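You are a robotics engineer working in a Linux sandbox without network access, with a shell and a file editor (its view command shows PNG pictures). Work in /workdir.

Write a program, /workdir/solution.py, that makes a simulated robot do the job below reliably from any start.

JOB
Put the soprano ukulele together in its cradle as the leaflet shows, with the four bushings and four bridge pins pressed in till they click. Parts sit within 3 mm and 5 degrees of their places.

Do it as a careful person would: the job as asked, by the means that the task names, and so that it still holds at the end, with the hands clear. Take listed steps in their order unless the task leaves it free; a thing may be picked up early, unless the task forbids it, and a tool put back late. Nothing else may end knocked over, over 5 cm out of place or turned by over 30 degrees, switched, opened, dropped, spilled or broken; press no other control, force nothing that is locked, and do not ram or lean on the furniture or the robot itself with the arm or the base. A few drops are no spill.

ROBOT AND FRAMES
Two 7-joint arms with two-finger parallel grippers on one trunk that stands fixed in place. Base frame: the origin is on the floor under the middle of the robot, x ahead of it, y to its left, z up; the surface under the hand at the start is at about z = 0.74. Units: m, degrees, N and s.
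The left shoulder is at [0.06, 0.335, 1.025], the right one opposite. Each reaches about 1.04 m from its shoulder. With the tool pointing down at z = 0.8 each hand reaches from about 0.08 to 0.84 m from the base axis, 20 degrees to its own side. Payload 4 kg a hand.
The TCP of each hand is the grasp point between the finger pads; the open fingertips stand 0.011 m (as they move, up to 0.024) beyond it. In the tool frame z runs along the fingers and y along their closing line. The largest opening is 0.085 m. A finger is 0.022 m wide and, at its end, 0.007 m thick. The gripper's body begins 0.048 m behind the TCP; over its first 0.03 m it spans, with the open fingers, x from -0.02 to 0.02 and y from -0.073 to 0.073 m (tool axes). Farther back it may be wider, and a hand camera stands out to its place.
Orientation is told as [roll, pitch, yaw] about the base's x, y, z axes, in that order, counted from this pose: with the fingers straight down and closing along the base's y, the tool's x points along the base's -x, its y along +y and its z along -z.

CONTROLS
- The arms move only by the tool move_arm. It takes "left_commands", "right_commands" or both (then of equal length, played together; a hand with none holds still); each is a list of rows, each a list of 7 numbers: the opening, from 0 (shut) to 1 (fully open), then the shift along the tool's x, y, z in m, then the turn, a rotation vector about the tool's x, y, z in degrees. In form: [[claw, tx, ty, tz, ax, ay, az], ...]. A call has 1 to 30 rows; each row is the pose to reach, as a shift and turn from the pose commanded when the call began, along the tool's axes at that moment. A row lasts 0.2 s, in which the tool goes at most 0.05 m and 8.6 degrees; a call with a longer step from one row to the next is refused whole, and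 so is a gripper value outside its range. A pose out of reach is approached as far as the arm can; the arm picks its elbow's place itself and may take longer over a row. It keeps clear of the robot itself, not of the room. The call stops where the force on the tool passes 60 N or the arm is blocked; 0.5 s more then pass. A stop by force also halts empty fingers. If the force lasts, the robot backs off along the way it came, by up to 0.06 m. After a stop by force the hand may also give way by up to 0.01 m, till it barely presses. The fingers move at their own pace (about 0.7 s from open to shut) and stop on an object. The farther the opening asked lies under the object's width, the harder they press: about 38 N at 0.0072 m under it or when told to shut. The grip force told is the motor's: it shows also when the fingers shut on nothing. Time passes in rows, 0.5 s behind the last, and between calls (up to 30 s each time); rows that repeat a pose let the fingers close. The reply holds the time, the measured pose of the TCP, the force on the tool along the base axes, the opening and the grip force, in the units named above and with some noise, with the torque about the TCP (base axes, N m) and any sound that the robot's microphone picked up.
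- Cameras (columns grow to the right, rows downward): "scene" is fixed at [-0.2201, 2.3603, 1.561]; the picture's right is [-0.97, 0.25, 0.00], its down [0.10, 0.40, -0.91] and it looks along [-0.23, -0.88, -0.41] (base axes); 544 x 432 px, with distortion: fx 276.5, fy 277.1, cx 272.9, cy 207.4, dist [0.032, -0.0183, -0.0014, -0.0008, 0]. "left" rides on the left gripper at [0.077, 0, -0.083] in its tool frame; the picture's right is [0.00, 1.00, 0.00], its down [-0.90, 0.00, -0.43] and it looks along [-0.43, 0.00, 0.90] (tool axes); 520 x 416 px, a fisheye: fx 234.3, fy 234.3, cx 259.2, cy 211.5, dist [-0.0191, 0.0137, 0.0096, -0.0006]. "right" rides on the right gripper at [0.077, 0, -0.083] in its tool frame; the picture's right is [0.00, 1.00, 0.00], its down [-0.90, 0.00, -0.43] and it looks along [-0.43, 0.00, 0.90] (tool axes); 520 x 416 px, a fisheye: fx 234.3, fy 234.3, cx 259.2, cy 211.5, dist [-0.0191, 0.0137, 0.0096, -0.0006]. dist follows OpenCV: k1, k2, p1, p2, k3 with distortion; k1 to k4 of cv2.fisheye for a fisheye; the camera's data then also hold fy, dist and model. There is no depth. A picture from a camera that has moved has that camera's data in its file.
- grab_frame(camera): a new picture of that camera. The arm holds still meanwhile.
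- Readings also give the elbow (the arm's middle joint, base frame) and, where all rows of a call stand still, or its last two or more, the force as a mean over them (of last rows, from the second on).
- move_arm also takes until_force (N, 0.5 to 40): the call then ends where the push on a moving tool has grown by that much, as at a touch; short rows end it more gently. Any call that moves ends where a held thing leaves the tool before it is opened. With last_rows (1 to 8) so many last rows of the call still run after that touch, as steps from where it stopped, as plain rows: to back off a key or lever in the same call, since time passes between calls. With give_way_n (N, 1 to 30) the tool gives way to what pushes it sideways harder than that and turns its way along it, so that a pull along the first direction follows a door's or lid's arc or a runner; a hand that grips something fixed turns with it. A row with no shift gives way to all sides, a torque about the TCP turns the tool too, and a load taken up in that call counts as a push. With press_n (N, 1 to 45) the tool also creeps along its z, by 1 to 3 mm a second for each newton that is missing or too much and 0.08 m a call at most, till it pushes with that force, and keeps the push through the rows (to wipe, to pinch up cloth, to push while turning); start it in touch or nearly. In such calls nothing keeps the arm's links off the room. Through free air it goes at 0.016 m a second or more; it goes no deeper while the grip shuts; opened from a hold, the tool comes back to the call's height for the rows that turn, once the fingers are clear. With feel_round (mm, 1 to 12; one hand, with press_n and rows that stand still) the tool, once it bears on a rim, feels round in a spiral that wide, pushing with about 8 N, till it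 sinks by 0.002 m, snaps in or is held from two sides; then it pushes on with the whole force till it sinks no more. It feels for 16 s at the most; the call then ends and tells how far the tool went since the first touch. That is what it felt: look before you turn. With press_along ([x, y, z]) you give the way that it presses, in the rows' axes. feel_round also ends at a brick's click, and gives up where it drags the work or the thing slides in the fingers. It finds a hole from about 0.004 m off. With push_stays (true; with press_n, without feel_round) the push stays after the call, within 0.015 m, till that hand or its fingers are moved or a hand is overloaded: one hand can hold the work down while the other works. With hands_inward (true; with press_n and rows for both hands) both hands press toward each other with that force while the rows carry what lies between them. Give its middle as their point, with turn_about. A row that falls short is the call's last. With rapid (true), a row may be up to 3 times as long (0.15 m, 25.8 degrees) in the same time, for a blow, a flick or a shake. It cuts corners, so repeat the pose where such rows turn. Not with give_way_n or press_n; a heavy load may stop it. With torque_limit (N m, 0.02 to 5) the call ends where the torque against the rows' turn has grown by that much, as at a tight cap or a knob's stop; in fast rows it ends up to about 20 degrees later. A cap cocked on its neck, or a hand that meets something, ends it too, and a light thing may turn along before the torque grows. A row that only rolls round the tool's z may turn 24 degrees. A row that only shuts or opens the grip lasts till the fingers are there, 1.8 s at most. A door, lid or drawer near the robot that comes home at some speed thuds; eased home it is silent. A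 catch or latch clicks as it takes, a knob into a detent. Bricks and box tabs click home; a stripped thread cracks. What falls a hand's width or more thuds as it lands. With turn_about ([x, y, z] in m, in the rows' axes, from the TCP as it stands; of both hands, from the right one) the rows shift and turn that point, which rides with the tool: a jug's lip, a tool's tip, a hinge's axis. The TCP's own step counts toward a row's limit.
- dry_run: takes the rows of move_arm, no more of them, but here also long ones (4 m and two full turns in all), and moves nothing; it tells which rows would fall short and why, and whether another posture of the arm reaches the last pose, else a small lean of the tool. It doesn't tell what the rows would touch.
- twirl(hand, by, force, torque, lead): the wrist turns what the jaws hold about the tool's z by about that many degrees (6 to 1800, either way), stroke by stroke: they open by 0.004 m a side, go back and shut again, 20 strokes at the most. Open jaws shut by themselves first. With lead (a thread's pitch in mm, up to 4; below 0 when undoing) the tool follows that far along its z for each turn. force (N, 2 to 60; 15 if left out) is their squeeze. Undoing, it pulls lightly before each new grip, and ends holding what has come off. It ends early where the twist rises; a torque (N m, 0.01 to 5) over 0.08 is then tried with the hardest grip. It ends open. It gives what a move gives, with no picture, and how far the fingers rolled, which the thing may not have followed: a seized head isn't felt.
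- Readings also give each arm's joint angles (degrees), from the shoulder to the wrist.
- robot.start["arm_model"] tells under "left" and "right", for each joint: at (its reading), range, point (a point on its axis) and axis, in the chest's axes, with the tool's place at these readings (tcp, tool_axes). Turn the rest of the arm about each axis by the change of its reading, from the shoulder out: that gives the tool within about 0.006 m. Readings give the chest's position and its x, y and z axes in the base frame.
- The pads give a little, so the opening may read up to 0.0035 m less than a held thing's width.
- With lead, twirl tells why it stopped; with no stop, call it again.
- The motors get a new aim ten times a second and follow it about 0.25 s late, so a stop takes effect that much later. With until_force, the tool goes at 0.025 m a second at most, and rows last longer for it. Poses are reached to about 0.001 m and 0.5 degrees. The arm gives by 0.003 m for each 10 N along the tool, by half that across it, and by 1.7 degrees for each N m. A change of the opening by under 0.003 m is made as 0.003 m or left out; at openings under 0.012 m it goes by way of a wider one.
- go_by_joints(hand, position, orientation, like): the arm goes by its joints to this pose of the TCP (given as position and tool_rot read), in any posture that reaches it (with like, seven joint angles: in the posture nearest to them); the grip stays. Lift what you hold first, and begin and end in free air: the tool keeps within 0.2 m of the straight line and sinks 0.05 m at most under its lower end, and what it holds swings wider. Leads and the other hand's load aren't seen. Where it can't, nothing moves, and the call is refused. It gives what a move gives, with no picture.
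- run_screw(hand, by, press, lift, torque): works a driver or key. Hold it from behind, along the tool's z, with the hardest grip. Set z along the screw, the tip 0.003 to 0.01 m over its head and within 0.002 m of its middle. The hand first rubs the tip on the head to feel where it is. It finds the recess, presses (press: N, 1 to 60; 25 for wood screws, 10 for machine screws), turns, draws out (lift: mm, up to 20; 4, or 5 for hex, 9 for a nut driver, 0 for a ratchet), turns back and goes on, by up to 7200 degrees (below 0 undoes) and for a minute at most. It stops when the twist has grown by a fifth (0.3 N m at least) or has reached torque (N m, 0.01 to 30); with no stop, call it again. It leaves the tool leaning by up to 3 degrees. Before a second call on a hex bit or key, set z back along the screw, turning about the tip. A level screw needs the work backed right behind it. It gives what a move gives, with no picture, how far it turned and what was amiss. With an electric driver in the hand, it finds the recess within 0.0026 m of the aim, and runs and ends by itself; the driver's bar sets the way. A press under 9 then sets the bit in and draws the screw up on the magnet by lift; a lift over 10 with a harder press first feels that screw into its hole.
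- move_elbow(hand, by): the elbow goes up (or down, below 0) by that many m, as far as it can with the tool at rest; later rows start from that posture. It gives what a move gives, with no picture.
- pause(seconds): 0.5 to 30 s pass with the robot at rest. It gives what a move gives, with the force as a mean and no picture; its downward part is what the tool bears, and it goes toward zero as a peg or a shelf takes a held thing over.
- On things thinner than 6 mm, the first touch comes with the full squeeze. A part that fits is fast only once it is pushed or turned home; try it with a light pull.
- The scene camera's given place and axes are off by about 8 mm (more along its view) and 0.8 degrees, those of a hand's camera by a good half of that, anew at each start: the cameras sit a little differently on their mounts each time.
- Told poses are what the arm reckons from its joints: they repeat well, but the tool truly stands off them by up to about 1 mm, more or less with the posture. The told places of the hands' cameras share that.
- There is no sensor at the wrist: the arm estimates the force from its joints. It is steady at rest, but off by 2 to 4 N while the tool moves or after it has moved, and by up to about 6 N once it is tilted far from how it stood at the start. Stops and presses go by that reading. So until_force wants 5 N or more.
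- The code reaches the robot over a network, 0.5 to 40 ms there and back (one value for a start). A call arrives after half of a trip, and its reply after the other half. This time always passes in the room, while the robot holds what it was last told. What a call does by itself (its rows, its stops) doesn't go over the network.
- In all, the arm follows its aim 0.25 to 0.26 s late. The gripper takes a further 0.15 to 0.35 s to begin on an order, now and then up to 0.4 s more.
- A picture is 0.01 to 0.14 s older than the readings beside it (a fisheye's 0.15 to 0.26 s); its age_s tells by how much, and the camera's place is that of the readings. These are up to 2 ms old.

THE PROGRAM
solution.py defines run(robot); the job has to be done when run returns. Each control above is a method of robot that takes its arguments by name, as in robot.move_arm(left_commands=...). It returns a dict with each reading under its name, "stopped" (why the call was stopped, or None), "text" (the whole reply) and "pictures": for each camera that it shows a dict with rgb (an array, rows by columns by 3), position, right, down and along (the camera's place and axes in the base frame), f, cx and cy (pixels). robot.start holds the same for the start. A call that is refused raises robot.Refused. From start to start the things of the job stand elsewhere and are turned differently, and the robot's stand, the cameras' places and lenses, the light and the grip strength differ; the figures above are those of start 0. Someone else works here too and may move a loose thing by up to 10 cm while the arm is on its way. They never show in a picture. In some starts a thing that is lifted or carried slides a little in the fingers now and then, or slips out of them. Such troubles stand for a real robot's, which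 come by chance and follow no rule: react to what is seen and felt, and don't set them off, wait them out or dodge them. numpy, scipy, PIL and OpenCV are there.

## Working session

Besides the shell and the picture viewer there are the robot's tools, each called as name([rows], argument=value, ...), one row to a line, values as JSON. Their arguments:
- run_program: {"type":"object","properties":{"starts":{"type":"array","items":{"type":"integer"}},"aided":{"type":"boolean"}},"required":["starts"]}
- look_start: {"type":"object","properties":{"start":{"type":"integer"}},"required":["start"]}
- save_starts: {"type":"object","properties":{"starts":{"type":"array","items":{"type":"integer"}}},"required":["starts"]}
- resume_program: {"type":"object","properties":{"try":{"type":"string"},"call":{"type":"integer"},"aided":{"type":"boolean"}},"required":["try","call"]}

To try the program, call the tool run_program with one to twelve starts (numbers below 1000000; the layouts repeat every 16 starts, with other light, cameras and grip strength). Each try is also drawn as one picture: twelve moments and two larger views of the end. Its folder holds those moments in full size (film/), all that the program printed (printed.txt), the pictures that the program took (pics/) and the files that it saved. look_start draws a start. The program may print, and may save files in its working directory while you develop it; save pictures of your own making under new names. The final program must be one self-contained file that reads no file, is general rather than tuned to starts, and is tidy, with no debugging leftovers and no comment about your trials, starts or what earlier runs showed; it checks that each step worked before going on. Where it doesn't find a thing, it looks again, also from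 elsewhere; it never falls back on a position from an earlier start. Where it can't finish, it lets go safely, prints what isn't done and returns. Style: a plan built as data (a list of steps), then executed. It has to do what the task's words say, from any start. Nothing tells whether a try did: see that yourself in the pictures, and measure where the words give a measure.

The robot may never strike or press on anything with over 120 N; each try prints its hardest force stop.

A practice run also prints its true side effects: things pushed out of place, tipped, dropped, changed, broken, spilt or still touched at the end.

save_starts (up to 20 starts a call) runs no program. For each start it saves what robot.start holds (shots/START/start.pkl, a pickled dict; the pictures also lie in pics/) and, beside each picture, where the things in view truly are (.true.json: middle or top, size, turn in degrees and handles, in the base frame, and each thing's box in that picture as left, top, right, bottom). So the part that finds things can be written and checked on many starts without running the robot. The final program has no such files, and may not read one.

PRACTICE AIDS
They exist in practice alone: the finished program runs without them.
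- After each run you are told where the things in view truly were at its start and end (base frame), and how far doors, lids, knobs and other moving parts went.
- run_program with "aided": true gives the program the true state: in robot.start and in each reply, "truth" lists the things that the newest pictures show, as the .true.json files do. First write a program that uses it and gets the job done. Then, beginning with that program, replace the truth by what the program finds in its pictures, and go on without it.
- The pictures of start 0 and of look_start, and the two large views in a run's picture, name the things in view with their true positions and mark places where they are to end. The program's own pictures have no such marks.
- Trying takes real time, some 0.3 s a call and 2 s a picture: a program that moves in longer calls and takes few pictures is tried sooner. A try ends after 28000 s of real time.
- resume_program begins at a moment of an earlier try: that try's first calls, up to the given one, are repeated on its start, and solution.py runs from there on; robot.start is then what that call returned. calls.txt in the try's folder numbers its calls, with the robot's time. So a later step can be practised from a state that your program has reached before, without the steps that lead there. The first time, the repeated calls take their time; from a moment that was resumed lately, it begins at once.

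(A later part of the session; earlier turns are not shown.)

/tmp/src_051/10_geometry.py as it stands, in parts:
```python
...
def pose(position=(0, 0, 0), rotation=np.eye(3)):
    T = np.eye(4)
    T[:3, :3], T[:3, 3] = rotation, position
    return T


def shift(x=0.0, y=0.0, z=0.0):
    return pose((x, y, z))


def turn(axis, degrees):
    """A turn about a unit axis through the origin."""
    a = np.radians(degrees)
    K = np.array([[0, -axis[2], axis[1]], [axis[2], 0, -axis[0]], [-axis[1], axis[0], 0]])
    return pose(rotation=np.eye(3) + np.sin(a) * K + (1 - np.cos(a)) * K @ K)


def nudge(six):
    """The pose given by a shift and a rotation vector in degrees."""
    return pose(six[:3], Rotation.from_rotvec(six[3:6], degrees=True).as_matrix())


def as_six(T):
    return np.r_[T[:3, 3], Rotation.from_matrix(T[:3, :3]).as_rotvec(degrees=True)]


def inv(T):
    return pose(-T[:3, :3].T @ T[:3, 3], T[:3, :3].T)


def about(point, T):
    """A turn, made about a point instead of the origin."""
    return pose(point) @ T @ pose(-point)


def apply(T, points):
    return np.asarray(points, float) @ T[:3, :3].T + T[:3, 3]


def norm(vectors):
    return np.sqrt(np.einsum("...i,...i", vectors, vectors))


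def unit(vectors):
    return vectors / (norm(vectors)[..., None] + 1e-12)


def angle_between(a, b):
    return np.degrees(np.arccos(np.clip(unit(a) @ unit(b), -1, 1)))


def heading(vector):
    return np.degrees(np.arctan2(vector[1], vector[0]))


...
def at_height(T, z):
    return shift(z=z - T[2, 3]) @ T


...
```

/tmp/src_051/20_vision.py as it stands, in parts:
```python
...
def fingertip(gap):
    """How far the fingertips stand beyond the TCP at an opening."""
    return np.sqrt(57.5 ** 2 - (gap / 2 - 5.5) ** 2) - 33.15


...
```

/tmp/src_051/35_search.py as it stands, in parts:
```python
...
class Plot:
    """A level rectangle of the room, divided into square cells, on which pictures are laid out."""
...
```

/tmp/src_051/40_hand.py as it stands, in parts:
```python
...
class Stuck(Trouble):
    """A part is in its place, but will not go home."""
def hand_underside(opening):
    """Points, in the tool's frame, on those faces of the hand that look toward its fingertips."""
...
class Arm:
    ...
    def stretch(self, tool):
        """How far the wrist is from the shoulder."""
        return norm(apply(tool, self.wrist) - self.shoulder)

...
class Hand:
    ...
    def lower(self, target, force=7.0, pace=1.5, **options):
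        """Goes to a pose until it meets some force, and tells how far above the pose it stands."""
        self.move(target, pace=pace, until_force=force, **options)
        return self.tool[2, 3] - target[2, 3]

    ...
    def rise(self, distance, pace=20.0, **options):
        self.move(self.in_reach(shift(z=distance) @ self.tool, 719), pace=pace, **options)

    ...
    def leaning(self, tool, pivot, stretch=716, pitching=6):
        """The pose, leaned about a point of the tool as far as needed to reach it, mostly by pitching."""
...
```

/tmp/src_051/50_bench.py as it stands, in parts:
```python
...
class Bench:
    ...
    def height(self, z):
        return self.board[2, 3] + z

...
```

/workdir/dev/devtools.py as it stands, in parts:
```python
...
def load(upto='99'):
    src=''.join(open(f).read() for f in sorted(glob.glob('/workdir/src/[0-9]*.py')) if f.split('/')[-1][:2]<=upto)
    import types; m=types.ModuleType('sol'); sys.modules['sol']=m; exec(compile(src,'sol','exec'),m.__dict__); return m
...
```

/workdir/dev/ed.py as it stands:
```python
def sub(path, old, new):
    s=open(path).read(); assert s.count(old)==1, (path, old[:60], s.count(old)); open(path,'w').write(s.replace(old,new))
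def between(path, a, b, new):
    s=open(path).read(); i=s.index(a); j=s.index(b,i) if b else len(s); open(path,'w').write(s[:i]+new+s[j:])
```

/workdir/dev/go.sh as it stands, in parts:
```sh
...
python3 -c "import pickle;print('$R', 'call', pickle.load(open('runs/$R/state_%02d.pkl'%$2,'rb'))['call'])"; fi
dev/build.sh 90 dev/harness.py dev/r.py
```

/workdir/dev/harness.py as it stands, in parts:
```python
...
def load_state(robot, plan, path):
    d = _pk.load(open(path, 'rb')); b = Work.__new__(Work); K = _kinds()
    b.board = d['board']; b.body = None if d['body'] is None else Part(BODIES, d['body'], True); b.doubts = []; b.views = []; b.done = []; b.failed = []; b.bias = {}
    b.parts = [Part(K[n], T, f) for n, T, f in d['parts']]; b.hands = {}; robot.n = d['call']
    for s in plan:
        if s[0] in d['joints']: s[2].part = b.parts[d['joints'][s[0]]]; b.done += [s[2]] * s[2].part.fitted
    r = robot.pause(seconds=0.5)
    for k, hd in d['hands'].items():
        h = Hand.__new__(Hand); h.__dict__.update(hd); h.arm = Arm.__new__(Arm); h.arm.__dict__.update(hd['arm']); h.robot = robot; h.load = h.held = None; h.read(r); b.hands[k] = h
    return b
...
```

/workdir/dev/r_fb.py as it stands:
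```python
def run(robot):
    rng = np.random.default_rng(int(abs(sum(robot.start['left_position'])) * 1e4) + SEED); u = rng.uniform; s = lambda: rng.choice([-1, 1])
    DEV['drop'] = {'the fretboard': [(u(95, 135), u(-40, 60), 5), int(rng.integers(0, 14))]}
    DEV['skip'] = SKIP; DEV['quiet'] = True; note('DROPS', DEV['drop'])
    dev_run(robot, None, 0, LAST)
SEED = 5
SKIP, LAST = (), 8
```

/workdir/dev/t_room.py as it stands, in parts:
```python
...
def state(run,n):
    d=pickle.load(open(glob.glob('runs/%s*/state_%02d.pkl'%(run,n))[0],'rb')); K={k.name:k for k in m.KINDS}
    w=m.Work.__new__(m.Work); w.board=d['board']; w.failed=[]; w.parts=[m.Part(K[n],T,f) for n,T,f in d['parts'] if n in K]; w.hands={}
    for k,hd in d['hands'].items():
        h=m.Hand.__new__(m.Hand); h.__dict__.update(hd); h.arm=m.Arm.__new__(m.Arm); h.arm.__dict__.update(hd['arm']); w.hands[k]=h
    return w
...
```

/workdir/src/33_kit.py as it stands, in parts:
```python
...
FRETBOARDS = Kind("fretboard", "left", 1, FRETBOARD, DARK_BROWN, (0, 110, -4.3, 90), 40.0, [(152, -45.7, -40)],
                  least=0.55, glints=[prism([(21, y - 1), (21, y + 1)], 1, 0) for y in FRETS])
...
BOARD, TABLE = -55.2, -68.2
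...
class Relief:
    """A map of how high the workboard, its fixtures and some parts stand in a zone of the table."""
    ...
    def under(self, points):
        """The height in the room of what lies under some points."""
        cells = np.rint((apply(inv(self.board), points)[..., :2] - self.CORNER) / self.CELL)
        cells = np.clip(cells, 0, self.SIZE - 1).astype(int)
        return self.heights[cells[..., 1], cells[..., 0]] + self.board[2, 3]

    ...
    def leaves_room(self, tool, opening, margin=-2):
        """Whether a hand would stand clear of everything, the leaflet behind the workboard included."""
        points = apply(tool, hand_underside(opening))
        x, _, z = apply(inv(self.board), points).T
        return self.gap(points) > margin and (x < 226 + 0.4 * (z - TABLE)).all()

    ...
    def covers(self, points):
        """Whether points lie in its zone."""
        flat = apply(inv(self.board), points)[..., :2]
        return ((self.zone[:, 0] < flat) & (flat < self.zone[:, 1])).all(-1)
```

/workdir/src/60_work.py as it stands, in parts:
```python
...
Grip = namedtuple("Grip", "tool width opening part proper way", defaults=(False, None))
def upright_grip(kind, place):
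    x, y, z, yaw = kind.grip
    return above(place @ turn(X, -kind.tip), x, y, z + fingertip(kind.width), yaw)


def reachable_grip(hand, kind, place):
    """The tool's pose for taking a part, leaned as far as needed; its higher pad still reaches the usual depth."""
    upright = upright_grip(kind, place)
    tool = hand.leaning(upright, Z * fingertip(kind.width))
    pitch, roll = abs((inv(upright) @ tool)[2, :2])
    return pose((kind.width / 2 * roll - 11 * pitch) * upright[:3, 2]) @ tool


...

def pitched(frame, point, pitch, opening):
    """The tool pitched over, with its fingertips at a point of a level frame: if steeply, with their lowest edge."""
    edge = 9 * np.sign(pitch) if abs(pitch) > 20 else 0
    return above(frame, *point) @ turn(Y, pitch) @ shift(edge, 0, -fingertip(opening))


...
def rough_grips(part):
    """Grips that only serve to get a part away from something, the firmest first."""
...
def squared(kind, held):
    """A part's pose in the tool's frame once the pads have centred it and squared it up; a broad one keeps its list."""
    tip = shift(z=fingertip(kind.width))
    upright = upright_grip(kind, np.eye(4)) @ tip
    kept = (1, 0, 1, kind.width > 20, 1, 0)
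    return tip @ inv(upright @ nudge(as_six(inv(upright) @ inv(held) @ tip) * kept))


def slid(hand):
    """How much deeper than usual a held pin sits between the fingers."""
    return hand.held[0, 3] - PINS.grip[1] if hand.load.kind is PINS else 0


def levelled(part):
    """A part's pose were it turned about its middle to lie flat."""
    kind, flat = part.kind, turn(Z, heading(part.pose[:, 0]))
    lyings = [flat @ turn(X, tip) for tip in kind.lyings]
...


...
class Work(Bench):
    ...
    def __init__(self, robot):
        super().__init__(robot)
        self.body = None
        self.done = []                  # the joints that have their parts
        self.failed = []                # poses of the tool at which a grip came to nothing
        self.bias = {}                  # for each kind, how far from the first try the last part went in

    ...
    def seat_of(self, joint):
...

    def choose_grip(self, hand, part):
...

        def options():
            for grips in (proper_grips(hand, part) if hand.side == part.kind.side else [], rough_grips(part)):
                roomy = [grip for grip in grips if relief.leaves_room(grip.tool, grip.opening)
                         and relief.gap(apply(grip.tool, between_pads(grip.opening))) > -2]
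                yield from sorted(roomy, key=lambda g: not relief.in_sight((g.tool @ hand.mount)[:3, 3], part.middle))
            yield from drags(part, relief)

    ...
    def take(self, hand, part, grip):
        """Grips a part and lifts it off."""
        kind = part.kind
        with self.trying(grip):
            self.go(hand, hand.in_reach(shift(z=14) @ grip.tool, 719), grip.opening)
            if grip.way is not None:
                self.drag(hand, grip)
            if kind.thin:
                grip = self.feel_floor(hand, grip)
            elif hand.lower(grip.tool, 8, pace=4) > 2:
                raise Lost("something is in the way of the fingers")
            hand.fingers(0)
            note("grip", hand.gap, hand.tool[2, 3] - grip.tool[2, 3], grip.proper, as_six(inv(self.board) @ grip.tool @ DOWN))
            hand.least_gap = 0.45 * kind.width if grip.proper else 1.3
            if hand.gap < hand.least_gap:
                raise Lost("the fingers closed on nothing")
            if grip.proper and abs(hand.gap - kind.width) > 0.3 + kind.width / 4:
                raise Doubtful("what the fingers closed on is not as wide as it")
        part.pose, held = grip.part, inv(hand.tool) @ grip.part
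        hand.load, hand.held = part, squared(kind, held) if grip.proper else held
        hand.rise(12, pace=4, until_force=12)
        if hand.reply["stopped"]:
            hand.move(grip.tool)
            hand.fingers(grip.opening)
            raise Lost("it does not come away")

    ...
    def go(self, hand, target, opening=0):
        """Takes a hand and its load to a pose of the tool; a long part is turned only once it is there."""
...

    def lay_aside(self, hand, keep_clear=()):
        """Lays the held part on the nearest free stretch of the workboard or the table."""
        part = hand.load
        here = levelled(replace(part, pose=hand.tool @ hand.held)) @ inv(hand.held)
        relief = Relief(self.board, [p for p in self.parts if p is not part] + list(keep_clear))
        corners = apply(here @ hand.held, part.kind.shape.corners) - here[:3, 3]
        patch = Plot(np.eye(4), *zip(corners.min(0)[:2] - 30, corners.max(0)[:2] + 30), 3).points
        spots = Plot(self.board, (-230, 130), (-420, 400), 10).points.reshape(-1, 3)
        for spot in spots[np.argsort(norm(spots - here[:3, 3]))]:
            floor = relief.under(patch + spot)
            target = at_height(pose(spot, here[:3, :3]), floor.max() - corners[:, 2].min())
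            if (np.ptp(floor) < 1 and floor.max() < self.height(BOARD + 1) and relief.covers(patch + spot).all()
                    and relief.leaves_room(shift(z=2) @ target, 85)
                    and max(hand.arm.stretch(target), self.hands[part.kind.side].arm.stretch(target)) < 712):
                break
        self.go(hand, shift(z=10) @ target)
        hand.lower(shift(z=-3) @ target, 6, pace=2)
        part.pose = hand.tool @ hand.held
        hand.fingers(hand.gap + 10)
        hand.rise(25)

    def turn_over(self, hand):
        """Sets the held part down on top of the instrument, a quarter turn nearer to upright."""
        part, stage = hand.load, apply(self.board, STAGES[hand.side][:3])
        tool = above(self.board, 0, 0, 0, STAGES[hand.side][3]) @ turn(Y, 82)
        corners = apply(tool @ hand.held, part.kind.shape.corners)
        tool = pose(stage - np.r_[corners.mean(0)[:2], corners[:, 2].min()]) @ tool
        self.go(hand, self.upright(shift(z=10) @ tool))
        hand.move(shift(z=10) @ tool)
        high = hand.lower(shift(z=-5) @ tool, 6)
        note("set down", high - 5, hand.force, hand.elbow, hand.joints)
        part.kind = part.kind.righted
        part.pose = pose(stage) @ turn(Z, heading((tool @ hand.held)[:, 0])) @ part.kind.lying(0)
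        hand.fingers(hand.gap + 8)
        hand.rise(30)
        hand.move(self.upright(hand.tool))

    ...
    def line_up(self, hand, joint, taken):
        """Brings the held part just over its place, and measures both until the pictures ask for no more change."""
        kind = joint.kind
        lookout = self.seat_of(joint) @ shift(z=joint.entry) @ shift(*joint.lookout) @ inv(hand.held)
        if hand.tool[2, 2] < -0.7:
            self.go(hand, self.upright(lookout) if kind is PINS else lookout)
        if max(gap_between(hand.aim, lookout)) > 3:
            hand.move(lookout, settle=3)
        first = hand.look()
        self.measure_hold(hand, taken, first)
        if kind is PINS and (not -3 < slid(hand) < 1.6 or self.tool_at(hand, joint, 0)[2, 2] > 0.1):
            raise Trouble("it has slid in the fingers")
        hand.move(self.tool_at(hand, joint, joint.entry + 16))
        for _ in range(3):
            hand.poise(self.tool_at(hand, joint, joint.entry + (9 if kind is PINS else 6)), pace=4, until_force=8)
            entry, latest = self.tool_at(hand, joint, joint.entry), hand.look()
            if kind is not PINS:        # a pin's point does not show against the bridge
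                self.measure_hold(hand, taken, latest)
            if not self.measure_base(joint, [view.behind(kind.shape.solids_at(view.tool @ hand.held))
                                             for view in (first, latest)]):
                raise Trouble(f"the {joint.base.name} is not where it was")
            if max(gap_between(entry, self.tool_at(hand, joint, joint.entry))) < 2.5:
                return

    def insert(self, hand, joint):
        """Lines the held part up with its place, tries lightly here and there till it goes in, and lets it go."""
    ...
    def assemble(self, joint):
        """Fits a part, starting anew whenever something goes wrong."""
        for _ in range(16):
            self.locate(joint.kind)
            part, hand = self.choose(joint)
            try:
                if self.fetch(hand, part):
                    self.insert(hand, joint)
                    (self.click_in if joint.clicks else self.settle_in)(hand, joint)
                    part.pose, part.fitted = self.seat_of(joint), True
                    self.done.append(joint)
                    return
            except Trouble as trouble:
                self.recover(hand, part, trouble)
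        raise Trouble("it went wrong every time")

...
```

```bash
cd /workdir; cat > /tmp/p.py <<'EOF'
import sys; sys.path.insert(0, 'dev')
from ed import sub, between
F='src/60_work.py'
between(F, 'def reachable_grip(', 'def pitched(', '''def reachable_grip(hand, kind, place, goal):
    """The tool's pose for taking a part, leaned as far as needed to reach it there and at a goal.

    Its higher pad still reaches the usual depth.
    """
    here, there, pivot = upright_grip(kind, place), upright_grip(kind, goal), Z * fingertip(kind.width)
    lean = inv(here) @ hand.leaning(here, pivot)
    if kind.long:
        lean = inv(there) @ hand.leaning(there @ lean, pivot, pitching=100)
    pitch, roll = abs(lean[2, :2])
    return pose((kind.width / 2 * roll - 11 * pitch) * here[:3, 2]) @ here @ lean


def proper_grips(hand, part, goal):
    """The grips with which a part can be fitted or turned over, the handiest first."""
    kind = part.kind
    spins = [0] if kind.tip else range(0, 360, kind.period or 30)
    level = part.pose if kind.period or kind.tip else part.pose @ turn(Z, -heading(part.pose[:, 0]))
    places = sorted((level @ turn(Z, spin) for spin in spins), key=lambda T: -upright_grip(kind, T)[0, 0])
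    slides = [slide @ slide for slide in kind.slides] if kind.long else [shift()]
    return [Grip(reachable_grip(hand, kind, place @ slide, goal @ slide), kind.width, kind.width + play, place, True)
            for place, slide, play in product(places, slides, (12, 6))]


''')
sub(F, "proper_grips(hand, part) if hand.side == part.kind.side else [], rough_grips(part)):", "proper, rough_grips(part)):")
sub(F, '''        def options():
''', '''        def options():
            proper = proper_grips(hand, part, self.goal) if hand.side == part.kind.side else []
''')
sub(F, '''        self.bias = {} ''', '''        self.goal = np.eye(4)           # where the part in hand is to be carried
        self.bias = {} ''')
sub(F, '''        """Fits a part, starting anew whenever something goes wrong."""
''', '''        """Fits a part, starting anew whenever something goes wrong."""
        self.goal = self.seat_of(joint) @ shift(z=joint.entry) @ shift(*joint.lookout)
''')
sub(F, '''        kind = joint.kind
        lookout = self.seat_of(joint) @ shift(z=joint.entry) @ shift(*joint.lookout) @ inv(hand.held)
''', '''        kind, lookout = joint.kind, self.goal @ inv(hand.held)
''')
sub(F, '''def slid(hand):''', '''def upended(kind, held):
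    """A flat part's pose in the tool's frame once the pads have stood it on its edge."""
    face, middle = held[:3, 2], apply(held, kind.shape.middle)
    pad = Y if face[1] > 0 else -Y
    return shift(y=-middle[1]) @ about(middle, turn(unit(np.cross(face, pad)), angle_between(face, pad))) @ held


def slid(hand):''')
sub(F, '''        hand.load, hand.held = part, squared(kind, held) if grip.proper else held
''', '''        if kind is FRETBOARDS and hand.gap < 10:
            held = upended(kind, held)
        hand.load, hand.held = part, squared(kind, held) if grip.proper else held
''')
between(F, '    def lay_aside(', '    def turn_over(', '''    def free_place(self, hand, opening, keep_clear):
        """The tool's pose for setting its load on the nearest free stretch of the workboard or the table."""
        part = replace(hand.load, pose=hand.tool @ hand.held)
        righting = as_six(inv(hand.tool) @ levelled(part) @ inv(hand.held))
        here = hand.tool @ nudge(righting * 25 / max(norm(righting[3:]), 25))
        if part.kind.long:
            here = about(here[:3, 3], turn(Z, 90 - (heading(part.pose[:, 0]) + 90) % 180)) @ here
        corners, fingers, spread = (apply(here, points) - here[:3, 3] for points in (
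            apply(hand.held, part.kind.shape.corners), hand_underside(opening), hand_underside(85)))
        bottom = min(corners[:, 2].min(), fingers[:, 2].min())
        spare = shift(z=2 + max(bottom - spread[:, 2].min(), 0))
        relief = Relief(self.board, [other for other in self.parts if other is not hand.load] + list(keep_clear))
        spots = Plot(self.board, (-230, 130), (-420, 400), 10).points.reshape(-1, 3)
        arms = (hand.arm, self.hands[part.kind.side].arm)
        for margin in (30, 15, 5):
            patch = Plot(np.eye(4), *zip(corners.min(0)[:2] - margin, corners.max(0)[:2] + margin), 3).points
            for spot in spots[np.argsort(norm(spots - here[:3, 3]))]:
                floor = relief.under(patch + spot)
                target = at_height(pose(spot, here[:3, :3]), floor.max() - bottom)
                if (np.ptp(floor) < 1 and floor.max() < self.height(BOARD + 1) and relief.covers(patch + spot).all()
                        and relief.leaves_room(spare @ target, 85) and max(arm.stretch(target) for arm in arms) < 712):
                    return target
        raise Stuck("there is no free place to lay it down")

    def lay_aside(self, hand, keep_clear=()):
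        """Lays the held part on a free place."""
        part, opening = hand.load, hand.gap + (30 if hand.load.kind.long else 10)
        target = self.free_place(hand, opening, keep_clear)
        self.go(hand, shift(z=10) @ target)
        hand.lower(shift(z=-3) @ target, 6, pace=2)
        part.pose = hand.tool @ hand.held
        hand.fingers(opening)
        hand.rise(25)

''')
sub('dev/harness.py', "b.bias = {}", "b.bias = {}; b.goal = np.eye(4)")
sub('dev/t_room.py', "w.failed=[];", "w.failed=[]; w.goal=w.board;")
EOF
python3 /tmp/p.py; grep -n "Stuck" src/*.py
```

```text
src/40_hand.py:21:class Stuck(Trouble):
src/60_work.py:362:        raise Stuck("there is no free place to lay it down")
src/60_work.py:558:        raise Stuck("it does not click")
src/60_work.py:582:        if isinstance(trouble, Stuck):
src/60_work.py:648:                    raise Stuck(f"{joint.name} has left its place") from None
src/90_run.py:45:            if isinstance(trouble, Stuck):
```

```bash
cd /workdir; cat > /tmp/p.py <<'EOF'
import sys; sys.path.insert(0, 'dev')
from ed import sub, between
F='src/60_work.py'
sub(F, '''        raise Stuck("there is no free place to lay it down")
''', '''        return at_height(here, relief.under(patch + here[:3, 3]).max() - bottom)
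''')
sub(F, '''for setting its load on the nearest free stretch of the workboard or the table."""''', '''for setting its load on the nearest free stretch of the workboard or the table, if any."""''')
EOF
python3 /tmp/p.py; sed -i 's/SEED = 5/SEED = 5/' dev/r_fb.py; dev/build.sh 90 dev/harness.py dev/r_fb.py
```

```text
2282 solution.py
```

run_program(starts=[17,18,19,20,21,6,1,13], aided=true)

```text
start 17: the program ran to its end; ended at 349 s after 216 calls; force stops 0; side effects: none; picture: runs/053_start17/film.png
truly, at the start (base frame, m): ukulele neck middle [0.778, -0.225, 0.779], turned -90.0 degrees; fretboard middle [0.785, 0.071, 0.765], turned -90.0 degrees; bone nut middle [0.775, -0.415, 0.766], turned -90.0 degrees; bridge middle [0.77, 0.25, 0.765], turned -90.0 degrees; bone saddle middle [0.61, 0.21, 0.766], turned -90.0 degrees; bridge pin middle [0.504, 0.289, 0.743], turned 54.0 degrees; bridge pin middle [0.51, 0.245, 0.743], turned 180.0 degrees; bridge pin middle [0.612, 0.285, 0.756], turned 142.0 degrees; tuner bushing middle [0.58, -0.38, 0.764], turned -90.0 degrees; tuner bushing middle [0.61, -0.425, 0.764], turned -90.0 degrees; tuner bushing middle [0.64, -0.38, 0.764], turned -90.0 degrees; tuner bushing middle [0.67, -0.425, 0.764], turned -90.0 degrees; soprano ukulele body middle [0.633, 0.055, 0.784], turned -90.0 degrees; ukulele workboard middle [0.685, -0.08, 0.767], turned -90.0 degrees
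truly, at the end (base frame, m): ukulele neck middle [0.633, -0.19, 0.794], turned -90.0 degrees; fretboard middle [0.633, -0.128, 0.81], turned -90.0 degrees; bone nut middle [0.775, -0.415, 0.766], turned -90.0 degrees; bridge middle [0.77, 0.25, 0.765], turned -90.0 degrees; tuner bushing middle [0.58, -0.38, 0.764], turned -90.0 degrees; tuner bushing middle [0.61, -0.425, 0.764], turned -90.0 degrees; tuner bushing middle [0.64, -0.38, 0.764], turned -90.0 degrees; tuner bushing middle [0.67, -0.425, 0.764], turned -90.0 degrees; ukulele workboard middle [0.685, -0.08, 0.767], turned -90.0 degrees; soprano ukulele body middle [0.633, 0.056, 0.784], turned -90.0 degrees; ukulele leaflet middle [0.969, -0.088, 0.873], turned -90.0 degrees; packing board middle [0.575, -0.08, 0.441], turned -90.0 degrees; teal t-shirt middle [0.658, -0.73, 0.772], its own corners (two of the hem, then the upper outer ends) [[0.579, -0.735, 0.741], [0.651, -0.726, 0.741], [0.708, -0.829, 0.741], [0.604, -0.654, 0.741]], the middle of its top edge [0.742, -0.753, 0.745], 20% lying open

start 18: the program ran to its end; ended at 385 s after 220 calls; force stops 0; side effects: none; picture: runs/053_start18/film.png
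truly, at the start (base frame, m): ukulele neck middle [0.705, -0.191, 0.77], turned -1.0 degrees; fretboard middle [0.785, 0.121, 0.765], turned -90.0 degrees; bone nut middle [0.775, -0.365, 0.766], turned -90.0 degrees; bridge middle [0.77, 0.3, 0.765], turned -90.0 degrees; bone saddle middle [0.61, 0.26, 0.766], turned -90.0 degrees; bridge pin middle [0.512, 0.256, 0.743], turned -19.0 degrees; bridge pin middle [0.546, 0.241, 0.756], turned 123.0 degrees; tuner bushing middle [0.58, -0.33, 0.764], turned -90.0 degrees; soprano ukulele body middle [0.633, 0.105, 0.784], turned -90.0 degrees; ukulele workboard middle [0.685, -0.03, 0.767], turned -90.0 degrees
truly, at the end (base frame, m): ukulele neck middle [0.633, -0.141, 0.794], turned -90.0 degrees; fretboard middle [0.634, -0.079, 0.81], turned -90.0 degrees; bone nut middle [0.775, -0.365, 0.766], turned -90.0 degrees; bridge middle [0.77, 0.3, 0.765], turned -90.0 degrees; tuner bushing middle [0.58, -0.33, 0.764], turned -90.0 degrees; tuner bushing middle [0.61, -0.375, 0.764], turned -90.0 degrees; tuner bushing middle [0.64, -0.33, 0.764], turned -90.0 degrees; tuner bushing middle [0.67, -0.375, 0.764], turned -90.0 degrees; ukulele workboard middle [0.685, -0.03, 0.767], turned -90.0 degrees; soprano ukulele body middle [0.633, 0.105, 0.784], turned -90.0 degrees; ukulele leaflet middle [0.968, -0.012, 0.873], turned -89.0 degrees; teal t-shirt middle [0.658, -0.68, 0.772], its own corners (two of the hem, then the upper outer ends) [[0.579, -0.685, 0.741], [0.651, -0.676, 0.741], [0.708, -0.779, 0.741], [0.604, -0.604, 0.741]], the middle of its top edge [0.742, -0.703, 0.745], 20% lying open

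start 19: the program ran to its end; ended at 701 s after 401 calls; force stops 0; side effects: none; picture: runs/053_start19/film.png
truly, at the start (base frame, m): ukulele neck middle [0.728, -0.175, 0.779], turned -90.0 degrees; fretboard middle [0.735, 0.121, 0.765], turned -90.0 degrees; bone nut middle [0.725, -0.365, 0.766], turned -90.0 degrees; bridge middle [0.72, 0.3, 0.765], turned -90.0 degrees; bone saddle middle [0.56, 0.26, 0.766], turned -90.0 degrees; bridge pin middle [0.455, 0.364, 0.743], turned 66.0 degrees; tuner bushing middle [0.53, -0.33, 0.764], turned -90.0 degrees; tuner bushing middle [0.56, -0.375, 0.764], turned -90.0 degrees; tuner bushing middle [0.59, -0.33, 0.764], turned -90.0 degrees; tuner bushing middle [0.62, -0.375, 0.764], turned -90.0 degrees; soprano ukulele body middle [0.583, 0.105, 0.784], turned -90.0 degrees; ukulele workboard middle [0.635, -0.03, 0.767], turned -90.0 degrees
truly, at the end (base frame, m): ukulele neck middle [0.583, -0.14, 0.794], turned -90.0 degrees; fretboard middle [0.6, -0.052, 0.813], turned -90.0 degrees; bone nut middle [0.725, -0.365, 0.766], turned -90.0 degrees; bridge middle [0.72, 0.3, 0.765], turned -90.0 degrees; bone saddle middle [0.56, 0.26, 0.766], turned -90.0 degrees; bridge pin middle [0.565, 0.363, 0.743], turned -65.0 degrees; bridge pin middle [0.583, 0.4, 0.743], turned 62.0 degrees; bridge pin middle [0.455, 0.364, 0.743], turned 66.0 degrees; bridge pin middle [0.65, 0.346, 0.756], turned 56.0 degrees; tuner bushing middle [0.53, -0.33, 0.764], turned -90.0 degrees; tuner bushing middle [0.56, -0.375, 0.764], turned -90.0 degrees; tuner bushing middle [0.59, -0.33, 0.764], turned -90.0 degrees; tuner bushing middle [0.62, -0.375, 0.764], turned -90.0 degrees; green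 plug middle [0.525, 0.613, 0.747], turned 166.0 degrees; white plug middle [0.555, 0.621, 0.745], turned 121.0 degrees; white plug middle [0.595, 0.621, 0.745], turned 165.0 degrees
Could not fit the fretboard: no fretboard is in sight.
Could not fit the fretboard: no fretboard is in sight.

start 20: the program ran to its end; ended at 298 s after 187 calls; force stops 0; side effects: none; picture: runs/053_start20/film.png
truly, at the start (base frame, m): ukulele neck middle [0.728, -0.175, 0.779], turned -90.0 degrees; fretboard middle [0.735, 0.121, 0.765], turned -90.0 degrees; bone nut middle [0.725, -0.365, 0.766], turned -90.0 degrees; bridge middle [0.72, 0.3, 0.765], turned -90.0 degrees; bone saddle middle [0.56, 0.26, 0.766], turned -90.0 degrees; bridge pin middle [0.467, 0.324, 0.743], turned -135.0 degrees; tuner bushing middle [0.53, -0.33, 0.764], turned -90.0 degrees; tuner bushing middle [0.56, -0.375, 0.764], turned -90.0 degrees; tuner bushing middle [0.59, -0.33, 0.764], turned -90.0 degrees; soprano ukulele body middle [0.583, 0.105, 0.784], turned -90.0 degrees; ukulele workboard middle [0.635, -0.03, 0.767], turned -90.0 degrees
truly, at the end (base frame, m): ukulele neck middle [0.583, -0.14, 0.794], turned -90.0 degrees; fretboard middle [0.583, -0.077, 0.81], turned -90.0 degrees; bone nut middle [0.725, -0.365, 0.766], turned -90.0 degrees; bridge middle [0.72, 0.3, 0.765], turned -90.0 degrees; tuner bushing middle [0.53, -0.33, 0.764], turned -90.0 degrees; tuner bushing middle [0.56, -0.375, 0.764], turned -90.0 degrees; tuner bushing middle [0.59, -0.33, 0.764], turned -90.0 degrees; tuner bushing middle [0.62, -0.375, 0.764], turned -90.0 degrees; ukulele workboard middle [0.635, -0.03, 0.767], turned -90.0 degrees; soprano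 ukulele body middle [0.583, 0.106, 0.784], turned -90.0 degrees; ukulele leaflet middle [0.905, -0.022, 0.873], turned -92.0 degrees; teal t-shirt middle [0.608, -0.68, 0.772], its own corners (two of the hem, then the upper outer ends) [[0.529, -0.685, 0.741], [0.601, -0.676, 0.741], [0.658, -0.779, 0.741], [0.554, -0.604, 0.741]], the middle of its top edge [0.692, -0.703, 0.745], 20% lying open

start 21: the program ran to its end; ended at 1490 s after 786 calls; force stops 0; side effects: none; picture: runs/053_start21/film.png
truly, at the start (base frame, m): ukulele neck middle [0.801, -0.106, 0.77], turned 90.0 degrees; fretboard middle [0.785, 0.22, 0.765], turned -90.0 degrees; bone nut middle [0.775, -0.265, 0.766], turned -90.0 degrees; bridge middle [0.77, 0.4, 0.765], turned -90.0 degrees; bone saddle middle [0.61, 0.36, 0.766], turned -90.0 degrees; tuner bushing middle [0.58, -0.23, 0.764], turned -90.0 degrees; tuner bushing middle [0.61, -0.275, 0.764], turned -90.0 degrees; tuner bushing middle [0.64, -0.23, 0.764], turned -90.0 degrees; tuner bushing middle [0.67, -0.275, 0.764], turned -90.0 degrees; soprano ukulele body middle [0.633, 0.205, 0.784], turned -90.0 degrees; ukulele workboard middle [0.685, 0.07, 0.767], turned -90.0 degrees
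truly, at the end (base frame, m): ukulele neck middle [0.634, -0.04, 0.794], turned -90.0 degrees; fretboard middle [0.634, 0.022, 0.81], turned -90.0 degrees; bone nut middle [0.775, -0.265, 0.766], turned -90.0 degrees; bridge middle [0.77, 0.4, 0.765], turned -90.0 degrees; bone saddle middle [0.61, 0.36, 0.766], turned -90.0 degrees; bridge pin middle [0.503, 0.391, 0.743], turned 90.0 degrees; bridge pin middle [0.498, 0.451, 0.743], turned -144.0 degrees; bridge pin middle [0.528, 0.435, 0.743], turned 158.0 degrees; bridge pin middle [0.715, 0.346, 0.756], turned 99.0 degrees; tuner bushing middle [0.58, -0.23, 0.764], turned -90.0 degrees; tuner bushing middle [0.61, -0.275, 0.764], turned -90.0 degrees; tuner bushing middle [0.64, -0.23, 0.764], turned -90.0 degrees; tuner bushing middle [0.67, -0.275, 0.764], turned -90.0 degrees; yellow plug middle [0.395, 0.713, 0.747], turned 119.0 degrees; yellow plug middle [0.435, 0.713, 0.747], turned 168.0 degrees; red plug middle [0.365, 0.713, 0.747], turned 171.0 degrees
truly, parts that move: care kit box front wall turns from 90 (shut) to 0 (open) degrees: -0 at the start, -0 to -0 on the way, -0 at the end; care kit box inner wall turns from 90 (shut) to 0 (open) degrees: 0 at the start, 0 to 0 on the way, 0 at the end; care kit box right lid wing turns from 90 (shut) to 0 (open) degrees: 0 at the start, 0 to 0 on the way, 0 at the end; care kit box back wall turns from 90 (shut) to 0 (open) degrees: -0 at the start, -0 to -0 on the way, -0 at the end; care kit box right front ear turns from 90 (shut) to 0 (open) degrees: -0 at the start, -0 to -0 on the way, -0 at the end; care kit box right side turns from 90 (shut) to 0 (open) degrees: 0 at the start, 0 to 0 on the way, 0 at the end; care kit box lid turns from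 90 (shut) to 0 (open) degrees: 0 at the start, 0 to 0 on the way, 0 at the end; care kit box right back ear turns from 90 (shut) to 0 (open) degrees: 0 at the start, 0 to 0 on the way, 0 at the end
Could not fit the neck: it went wrong every time.
Could not fit the fretboard: no fretboard is in sight.
Could not fit the fretboard: no fretboard is in sight.

start 6: the program ran to its end; ended at 506 s after 291 calls; force stops 0; side effects: none; picture: runs/053_start6/film.png
truly, at the start (base frame, m): ukulele neck middle [0.728, -0.225, 0.779], turned -90.0 degrees; fretboard middle [0.735, 0.071, 0.765], turned -90.0 degrees; bone nut middle [0.725, -0.415, 0.766], turned -90.0 degrees; bridge middle [0.72, 0.25, 0.765], turned -90.0 degrees; bone saddle middle [0.56, 0.21, 0.766], turned -90.0 degrees; bridge pin middle [0.463, 0.205, 0.743], turned 139.0 degrees; bridge pin middle [0.444, 0.234, 0.743], turned -148.0 degrees; tuner bushing middle [0.53, -0.38, 0.764], turned -90.0 degrees; tuner bushing middle [0.56, -0.425, 0.764], turned -90.0 degrees; tuner bushing middle [0.59, -0.38, 0.764], turned -90.0 degrees; tuner bushing middle [0.62, -0.425, 0.764], turned -90.0 degrees; soprano ukulele body middle [0.583, 0.055, 0.784], turned -90.0 degrees; ukulele workboard middle [0.635, -0.08, 0.767], turned -90.0 degrees
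truly, at the end (base frame, m): ukulele neck middle [0.583, -0.189, 0.794], turned -90.0 degrees; fretboard middle [0.584, -0.128, 0.81], turned -90.0 degrees; bone nut middle [0.725, -0.415, 0.766], turned -90.0 degrees; bridge middle [0.72, 0.25, 0.765], turned -90.0 degrees; tuner bushing middle [0.53, -0.38, 0.764], turned -90.0 degrees; tuner bushing middle [0.56, -0.425, 0.764], turned -90.0 degrees; tuner bushing middle [0.59, -0.38, 0.764], turned -90.0 degrees; tuner bushing middle [0.62, -0.425, 0.764], turned -90.0 degrees; ukulele workboard middle [0.635, -0.08, 0.767], turned -90.0 degrees; soprano ukulele body middle [0.583, 0.056, 0.784], turned -90.0 degrees; ukulele leaflet middle [0.903, -0.082, 0.873], turned -91.0 degrees; teal t-shirt middle [0.608, -0.73, 0.772], its own corners (two of the hem, then the upper outer ends) [[0.529, -0.735, 0.741], [0.601, -0.726, 0.741], [0.658, -0.829, 0.741], [0.554, -0.654, 0.741]], the middle of its top edge [0.692, -0.753, 0.745], 20% lying open; packing board middle [0.525, -0.08, 0.441], turned -90.0 degrees

start 1: the program ran to its end; ended at 736 s after 409 calls; force stops 0; side effects: none; picture: runs/053_start1/film.png
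truly, at the start (base frame, m): ukulele neck middle [0.778, -0.226, 0.779], turned -90.0 degrees; fretboard middle [0.785, 0.07, 0.765], turned -90.0 degrees; bone nut middle [0.775, -0.415, 0.766], turned -90.0 degrees; bridge middle [0.77, 0.25, 0.765], turned -90.0 degrees; bone saddle middle [0.61, 0.21, 0.766], turned -90.0 degrees; bridge pin middle [0.504, 0.289, 0.743], turned 54.0 degrees; bridge pin middle [0.51, 0.244, 0.743], turned 180.0 degrees; bridge pin middle [0.612, 0.285, 0.756], turned 142.0 degrees; tuner bushing middle [0.58, -0.38, 0.764], turned -90.0 degrees; tuner bushing middle [0.61, -0.425, 0.764], turned -90.0 degrees; tuner bushing middle [0.64, -0.38, 0.764], turned -90.0 degrees; soprano ukulele body middle [0.633, 0.055, 0.784], turned -90.0 degrees; ukulele workboard middle [0.685, -0.08, 0.767], turned -90.0 degrees
truly, at the end (base frame, m): ukulele neck middle [0.632, -0.19, 0.794], turned -90.0 degrees; fretboard middle [0.632, -0.127, 0.81], turned -90.0 degrees; bone nut middle [0.775, -0.415, 0.766], turned -90.0 degrees; tuner bushing middle [0.58, -0.38, 0.764], turned -90.0 degrees; tuner bushing middle [0.61, -0.425, 0.764], turned -90.0 degrees; tuner bushing middle [0.64, -0.38, 0.764], turned -90.0 degrees; tuner bushing middle [0.67, -0.425, 0.764], turned -90.0 degrees; ukulele workboard middle [0.685, -0.08, 0.767], turned -90.0 degrees; soprano ukulele body middle [0.633, 0.056, 0.784], turned -90.0 degrees; ukulele leaflet middle [0.969, -0.088, 0.873], turned -90.0 degrees; teal t-shirt middle [0.658, -0.731, 0.772], its own corners (two of the hem, then the upper outer ends) [[0.579, -0.735, 0.741], [0.651, -0.727, 0.741], [0.707, -0.829, 0.741], [0.603, -0.654, 0.741]], the middle of its top edge [0.742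, -0.753, 0.745], 20% lying open
Could not fit the fretboard: no fretboard is in sight.

start 13: the program ran to its end; ended at 1858 s after 1017 calls; force stops 0; side effects: none; picture: runs/053_start13/film.png
truly, at the start (base frame, m): ukulele neck middle [0.778, -0.225, 0.779], turned -90.0 degrees; fretboard middle [0.785, 0.071, 0.765], turned -90.0 degrees; bone nut middle [0.775, -0.415, 0.766], turned -90.0 degrees; bridge middle [0.77, 0.25, 0.765], turned -90.0 degrees; bone saddle middle [0.61, 0.21, 0.766], turned -90.0 degrees; bridge pin middle [0.559, 0.307, 0.743], turned 84.0 degrees; bridge pin middle [0.556, 0.247, 0.756], turned 176.0 degrees; bridge pin middle [0.511, 0.179, 0.743], turned 128.0 degrees; tuner bushing middle [0.58, -0.38, 0.764], turned -90.0 degrees; tuner bushing middle [0.61, -0.425, 0.764], turned -90.0 degrees; tuner bushing middle [0.64, -0.38, 0.764], turned -90.0 degrees; tuner bushing middle [0.67, -0.425, 0.764], turned -90.0 degrees; soprano ukulele body middle [0.633, 0.055, 0.784], turned -90.0 degrees; ukulele workboard middle [0.685, -0.08, 0.767], turned -90.0 degrees
truly, at the end (base frame, m): ukulele neck middle [0.634, -0.189, 0.794], turned -90.0 degrees; fretboard middle [0.514, -0.048, 0.742], turned -88.0 degrees; bone nut middle [0.775, -0.415, 0.766], turned -90.0 degrees; bridge middle [0.77, 0.25, 0.765], turned -90.0 degrees; bone saddle middle [0.61, 0.21, 0.766], turned -90.0 degrees; bridge pin middle [0.559, 0.307, 0.743], turned 84.0 degrees; bridge pin middle [0.556, 0.246, 0.756], turned -120.0 degrees; bridge pin middle [0.511, 0.179, 0.743], turned 128.0 degrees; bridge pin middle [0.662, 0.318, 0.743], turned 177.0 degrees; tuner bushing middle [0.58, -0.38,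 0.764], turned -90.0 degrees; tuner bushing middle [0.61, -0.425, 0.764], turned -90.0 degrees; tuner bushing middle [0.64, -0.38, 0.764], turned -90.0 degrees; tuner bushing middle [0.67, -0.425, 0.764], turned -90.0 degrees; yellow plug middle [0.395, 0.563, 0.747], turned 119.0 degrees; yellow plug middle [0.435, 0.563, 0.747], turned 168.0 degrees; red plug middle [0.365, 0.563, 0.747], turned 171.0 degrees
truly, parts that move: care kit box inner wall turns from 90 (shut) to 0 (open) degrees: 0 at the start, 0 to 0 on the way, 0 at the end; care kit box front wall turns from 90 (shut) to 0 (open) degrees: -0 at the start, -0 to -0 on the way, -0 at the end; care kit box right front ear turns from 90 (shut) to 0 (open) degrees: -0 at the start, -0 to -0 on the way, -0 at the end; care kit box right side turns from 90 (shut) to 0 (open) degrees: 0 at the start, 0 to 0 on the way, 0 at the end; care kit box right back ear turns from 90 (shut) to 0 (open) degrees: 0 at the start, 0 to 0 on the way, 0 at the end
Could not fit the fretboard: no fretboard is in sight.
Could not fit the fretboard: no fretboard is in sight.
```

```bash
cd /workdir; python3 dev/dig.py 053_start21 7 16; for s in 19 21 6 1/ 13; do python3 dev/dig.py 053_start${s%/} 8 22 | awk -v s="053_start${s%/}" '/^##/{p=($2==s)} p'; done
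```

```text
## 053_start21 51
  ==== step 7 fit the ne
  B neck [168 -268 -38] yaw -179 sure 0.80 truth ((168, -268, -38), (180, 4)) #17
  !  something is in the way of the fingers.
  S [neck [169 -266 -38] yaw -180 sure 0.65] truth {(169, -267, -38): (180, 4)} #19
  B neck [170 -267 -38] yaw -179 sure 0.65 truth ((169, -267, -38), (180, 4)) #21
  !  something is in the way of the fingers.
  S [neck [189 -262 -38] yaw -175 sure 0.63] truth {(190, -263, -38): (185, 4)} #23
  B neck [191 -263 -39] yaw -175 sure 0.63 truth ((190, -263, -38), (185, 4)) #25
  !  something is in the way of the fingers.
  S [neck [202 -260 -45] yaw -170 sure 0.58] truth {(202, -261, -45): (190, 1)} #27
  B neck [202 -260 -44] yaw -169 sure 0.58 truth ((202, -261, -45), (190, 1)) #29
  !  something is in the way of the fingers.
  S [neck [203 -260 -45] yaw -170 sure 0.59] truth {(203, -260, -45): (190, 1)} #31
  B neck [203 -260 -44] yaw -170 sure 0.59 truth ((203, -260, -45), (190, 1)) #33
  !  something is in the way of the fingers.
  S [neck [204 -258 -45] yaw -170 sure 0.60] truth {(204, -260, -45): (190, 1)} #35
## 053_start19 16
  ==== step 8 fit the fr
  107 grip 40.0 -0.2 True [151.2 62.7 -22.5 0.3 -0.4 89.6]
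  !  DROPPED.
  S [] truth {(119, 62, -45): (-1, 159)} #25
  STOCK [fretboard [117 62 -46] yaw -2 sure 0.41] truth {(119, 62, -45): (-1, 159)} #39
  B fretboard [118 61 -47] yaw -2 sure 0.41 truth ((119, 62, -45), (-1, 159)) #41
  178 grip 42.4 0.5 False [121.4 172.1 -32.3 0 -0 87.6]
  B fretboard [-168 60 -66] yaw 2 sure 0.41 truth ((-168, 60, -66), (2, 180)) #43
  194 grip 40.0 -0.4 True [-168.3 63.9 -45.5 0.4 -0.3 91.8]
  RECOVERED the fretboar
  !  DROPPED.
  S [] truth {(17, -113, 5): (0, 171)} #45
  STOCK [] truth {(17, -113, 5): (0, 171)} #71
  !  no fretboard is in sight.
  STOCK [] truth {(17, -113, 5): (0, 171)} #95
  !  no fretboard is in sight.
## 053_start21 30
  ==== step 8 fit the fr
  393 grip 39.9 -0.4 True [150.4 65.5 -23.1 -5.5 -0.5 89.9]
  !  DROPPED.
  S [fretboard [119 -19 -46] yaw -3 sure 0.58] truth {(119, -21, -45): (-3, 21)} #71
  B fretboard [119 -19 -46] yaw -3 sure 0.58 truth ((119, -21, -45), (-3, 21)) #73
  415 grip 4.8 3.8 False [120.2 9.6 -30.2 -20.2 -19.2 -91.4 ]
  B fretboard [56 363 -30] yaw -144 sure 0.58 truth ((63, 386, -66), (258, 180)) #75
  !  something is in the way of the fingers.
  S [fretboard [62 388 -67] yaw -103 sure 0.47] truth {(63, 386, -66): (258, 180)} #77
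  B fretboard [62 387 -66] yaw -102 sure 0.47 truth ((63, 386, -66), (258, 180)) #79
  !  it is not where it was seen.
  S [] truth {(63, 386, -66): (258, 180)} #81
  STOCK [fretboard [62 387 -65] yaw -102 sure 0.47] truth {(63, 386, -66): (258, 180)} #87
  B fretboard [62 387 -66] yaw -102 sure 0.47 truth ((63, 386, -66), (258, 180)) #89
  485 grip 39.9 0.1 True [66.5 386.0 -45.0 -0.0 0.0 -12.3]
  RECOVERED the fretboar
  !  DROPPED.
  S [] truth {(54, 129, 2): (258, 180)} #91
  STOCK [fretboard [54 130 2] yaw -102 sure 0.44] truth {(54, 129, 2): (258, 180)} #97
  B fretboard [54 130 2] yaw -102 sure 0.44 truth ((54, 129, 2), (258, 180)) #99
  524 grip 39.9 0.0 True [58.7 129.1 22.8 0.0 0.1 -11.9]
  RECOVERED the fretboar
## 053_start6 34
  ==== step 8 fit the fr
  110 grip 39.9 0.5 True [151.1 66.6 -21.5 -6.1 4.2 90.0]
  !  DROPPED.
  S [fretboard [113 -23 -47] yaw -4 sure 0.52] truth {(113, -22, -47): (-4, 18)} #25
  B fretboard [112 -23 -47] yaw -4 sure 0.52 truth ((113, -22, -47), (-4, 18)) #27
  133 grip 34.9 1.7 False [106.7 -113.8 -31.6 -20.4 -19.1 -92.0]
  B fretboard [-168 -19 -66] yaw -1 sure 0.52 truth ((-168, -18, -66), (-1, 0)) #29
  150 grip 39.9 -0.1 True [-167.4 -11.3 -43.8 -6.4 6.4 88.7]
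  RECOVERED the fretboar
  !  DROPPED.
  S [fretboard [-106 -54 -58] yaw -1 sure 0.79] truth {(-106, -53, -57): (-1, 28)} #31
  B fretboard [-106 -54 -57] yaw -1 sure 0.79 truth ((-106, -53, -57), (-1, 28)) #33
  171 drag -6.7 [2.6 0.3 4.7] [-24.9 0.6 0 ] [-87.2 -4.2 -18.7 -0 -0 -1.3]
  !  it had to be drawn out of a corner.
  S [fretboard [-125 -53 -66] yaw -0 sure 0.46] truth {(-126, -51, -66): (0, 0)} #35
  B fretboard [-126 -52 -66] yaw -0 sure 0.46 truth ((-126, -51, -66), (0, 0)) #37
  191 drag -0.4 [1 0.2 4.1] [-12.4 21.6 0 ] [-125.5 -52.4 -39 -0 -0 -0.0]
  !  it had to be drawn out of a corner.
  S [fretboard [-136 -31 -66] yaw -0 sure 0.55] truth {(-136, -30, -66): (0, 0)} #39
  B fretboard [-136 -31 -66] yaw -0 sure 0.55 truth ((-136, -30, -66), (0, 0)) #41
  211 drag -0.4 [0.1 -0.4 4.5] [0.0 25 0 ] [-136.1 -31.0 -38.9 -0 -0 -0.1 ]
  !  it had to be drawn out of a corner.
## 053_start1 25
  ==== step 8 fit the fr
  110 grip 40.1 -0.1 True [150.2 68.1 -22.7 -14.8 4.4 89.3]
  !  DROPPED.
  S [fretboard [103 44 -41] yaw -4 sure 0.45] truth {(102, 45, -41): (-5, 41)} #25
  B fretboard [103 45 -40] yaw -4 sure 0.45 truth ((102, 45, -41), (-5, 41)) #27
  132 grip 4.8 0.4 False [111.5 157.2 -31.1 -36.0 38.3 80.8]
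  B fretboard [-141 349 -31] yaw -34 sure 0.45 truth ((-141, 341, -49), (-71, 90)) #28
  !  it is not where it was seen.
  S [] truth {(-141, 341, -49): (-71, 90)} #30
  STOCK [] truth {(-141, 341, -49): (-71, 90)} #56
  !  no fretboard is in sight.
  STOCK [fretboard [-140 341 -48] yaw 44 sure 0.36] truth {(-141, 341, -49): (-71, 90)} #76
  B fretboard [-141 341 -48] yaw 40 sure 0.36 truth ((-141, 341, -49), (-71, 90)) #78
  337 grip 4.8 -0.4 False [-140.5 340.6 -14.3 0 -0 40.4]
  B fretboard [-130 342 -28] yaw -41 sure 0.36 truth ((-141, 341, -49), (-71, 90)) #79
  !  it is not where it was seen.
  S [fretboard [-132 365 -66] yaw -76 sure 0.47] truth {(-132, 366, -67): (-76, 0)} #81
  B fretboard [-131 365 -66] yaw -76 sure 0.47 truth ((-132, 366, -67), (-76, 0)) #83
  367 grip 40.1 0.1 True [-119.6 368.3 -42.4 -2.7 19.9 13.6]
  RECOVERED the fretboar
  !  DROPPED.
  S [fretboard [-82 195 -47] yaw -63 sure 0.55] truth {(-83, 195, -47): (-60, 16)} #85
## 053_start13 46
  ==== step 8 fit the fr
  107 grip 40.0 0.0 True [150.1 69.6 -22.5 -14.8 4.5 89.4 ]
  !  DROPPED.
  S [fretboard [114 46 -37] yaw -2 sure 0.53] truth {(114, 45, -37): (-2, 17)} #25
  B fretboard [114 46 -37] yaw -2 sure 0.53 truth ((114, 45, -37), (-2, 17)) #27
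  129 grip 43.6 0.0 False [117.0 157.8 -22.2 -36.8 37.8 82.7]
  B fretboard [-156 -5 -50] yaw -1 sure 0.53 truth ((-152, 17, -66), (-1, 0)) #29
  !  it is not where it was seen.
  S [fretboard [-152 18 -66] yaw -1 sure 0.53] truth {(-152, 17, -66): (-1, 0)} #31
  B fretboard [-152 18 -66] yaw -1 sure 0.53 truth ((-152, 17, -66), (-1, 0)) #33
  160 grip 40.0 -0.0 True [-152.1 30.4 -42.7 -15.7 15.6 87.7]
  RECOVERED the fretboar
  !  DROPPED.
  S [] truth {(-118, -59, -66): (2, 180)} #35
  STOCK [fretboard [-118 -57 -65] yaw 1 sure 0.44] truth {(-118, -59, -66): (2, 180)} #57
  B fretboard [-117 -58 -61] yaw 1 sure 0.44 truth ((-118, -59, -66), (2, 180)) #59
  !  it is not where it was seen.
  S [] truth {(-118, -59, -66): (2, 180)} #61
  STOCK [] truth {(-118, -59, -66): (2, 180)} #87
  !  no fretboard is in sight.
  STOCK [fretboard [-118 -58 -64] yaw 1 sure 0.46] truth {(-118, -59, -66): (2, 180)} #107
  B fretboard [-117 -58 -61] yaw 1 sure 0.46 truth ((-118, -59, -66), (2, 180)) #109
```

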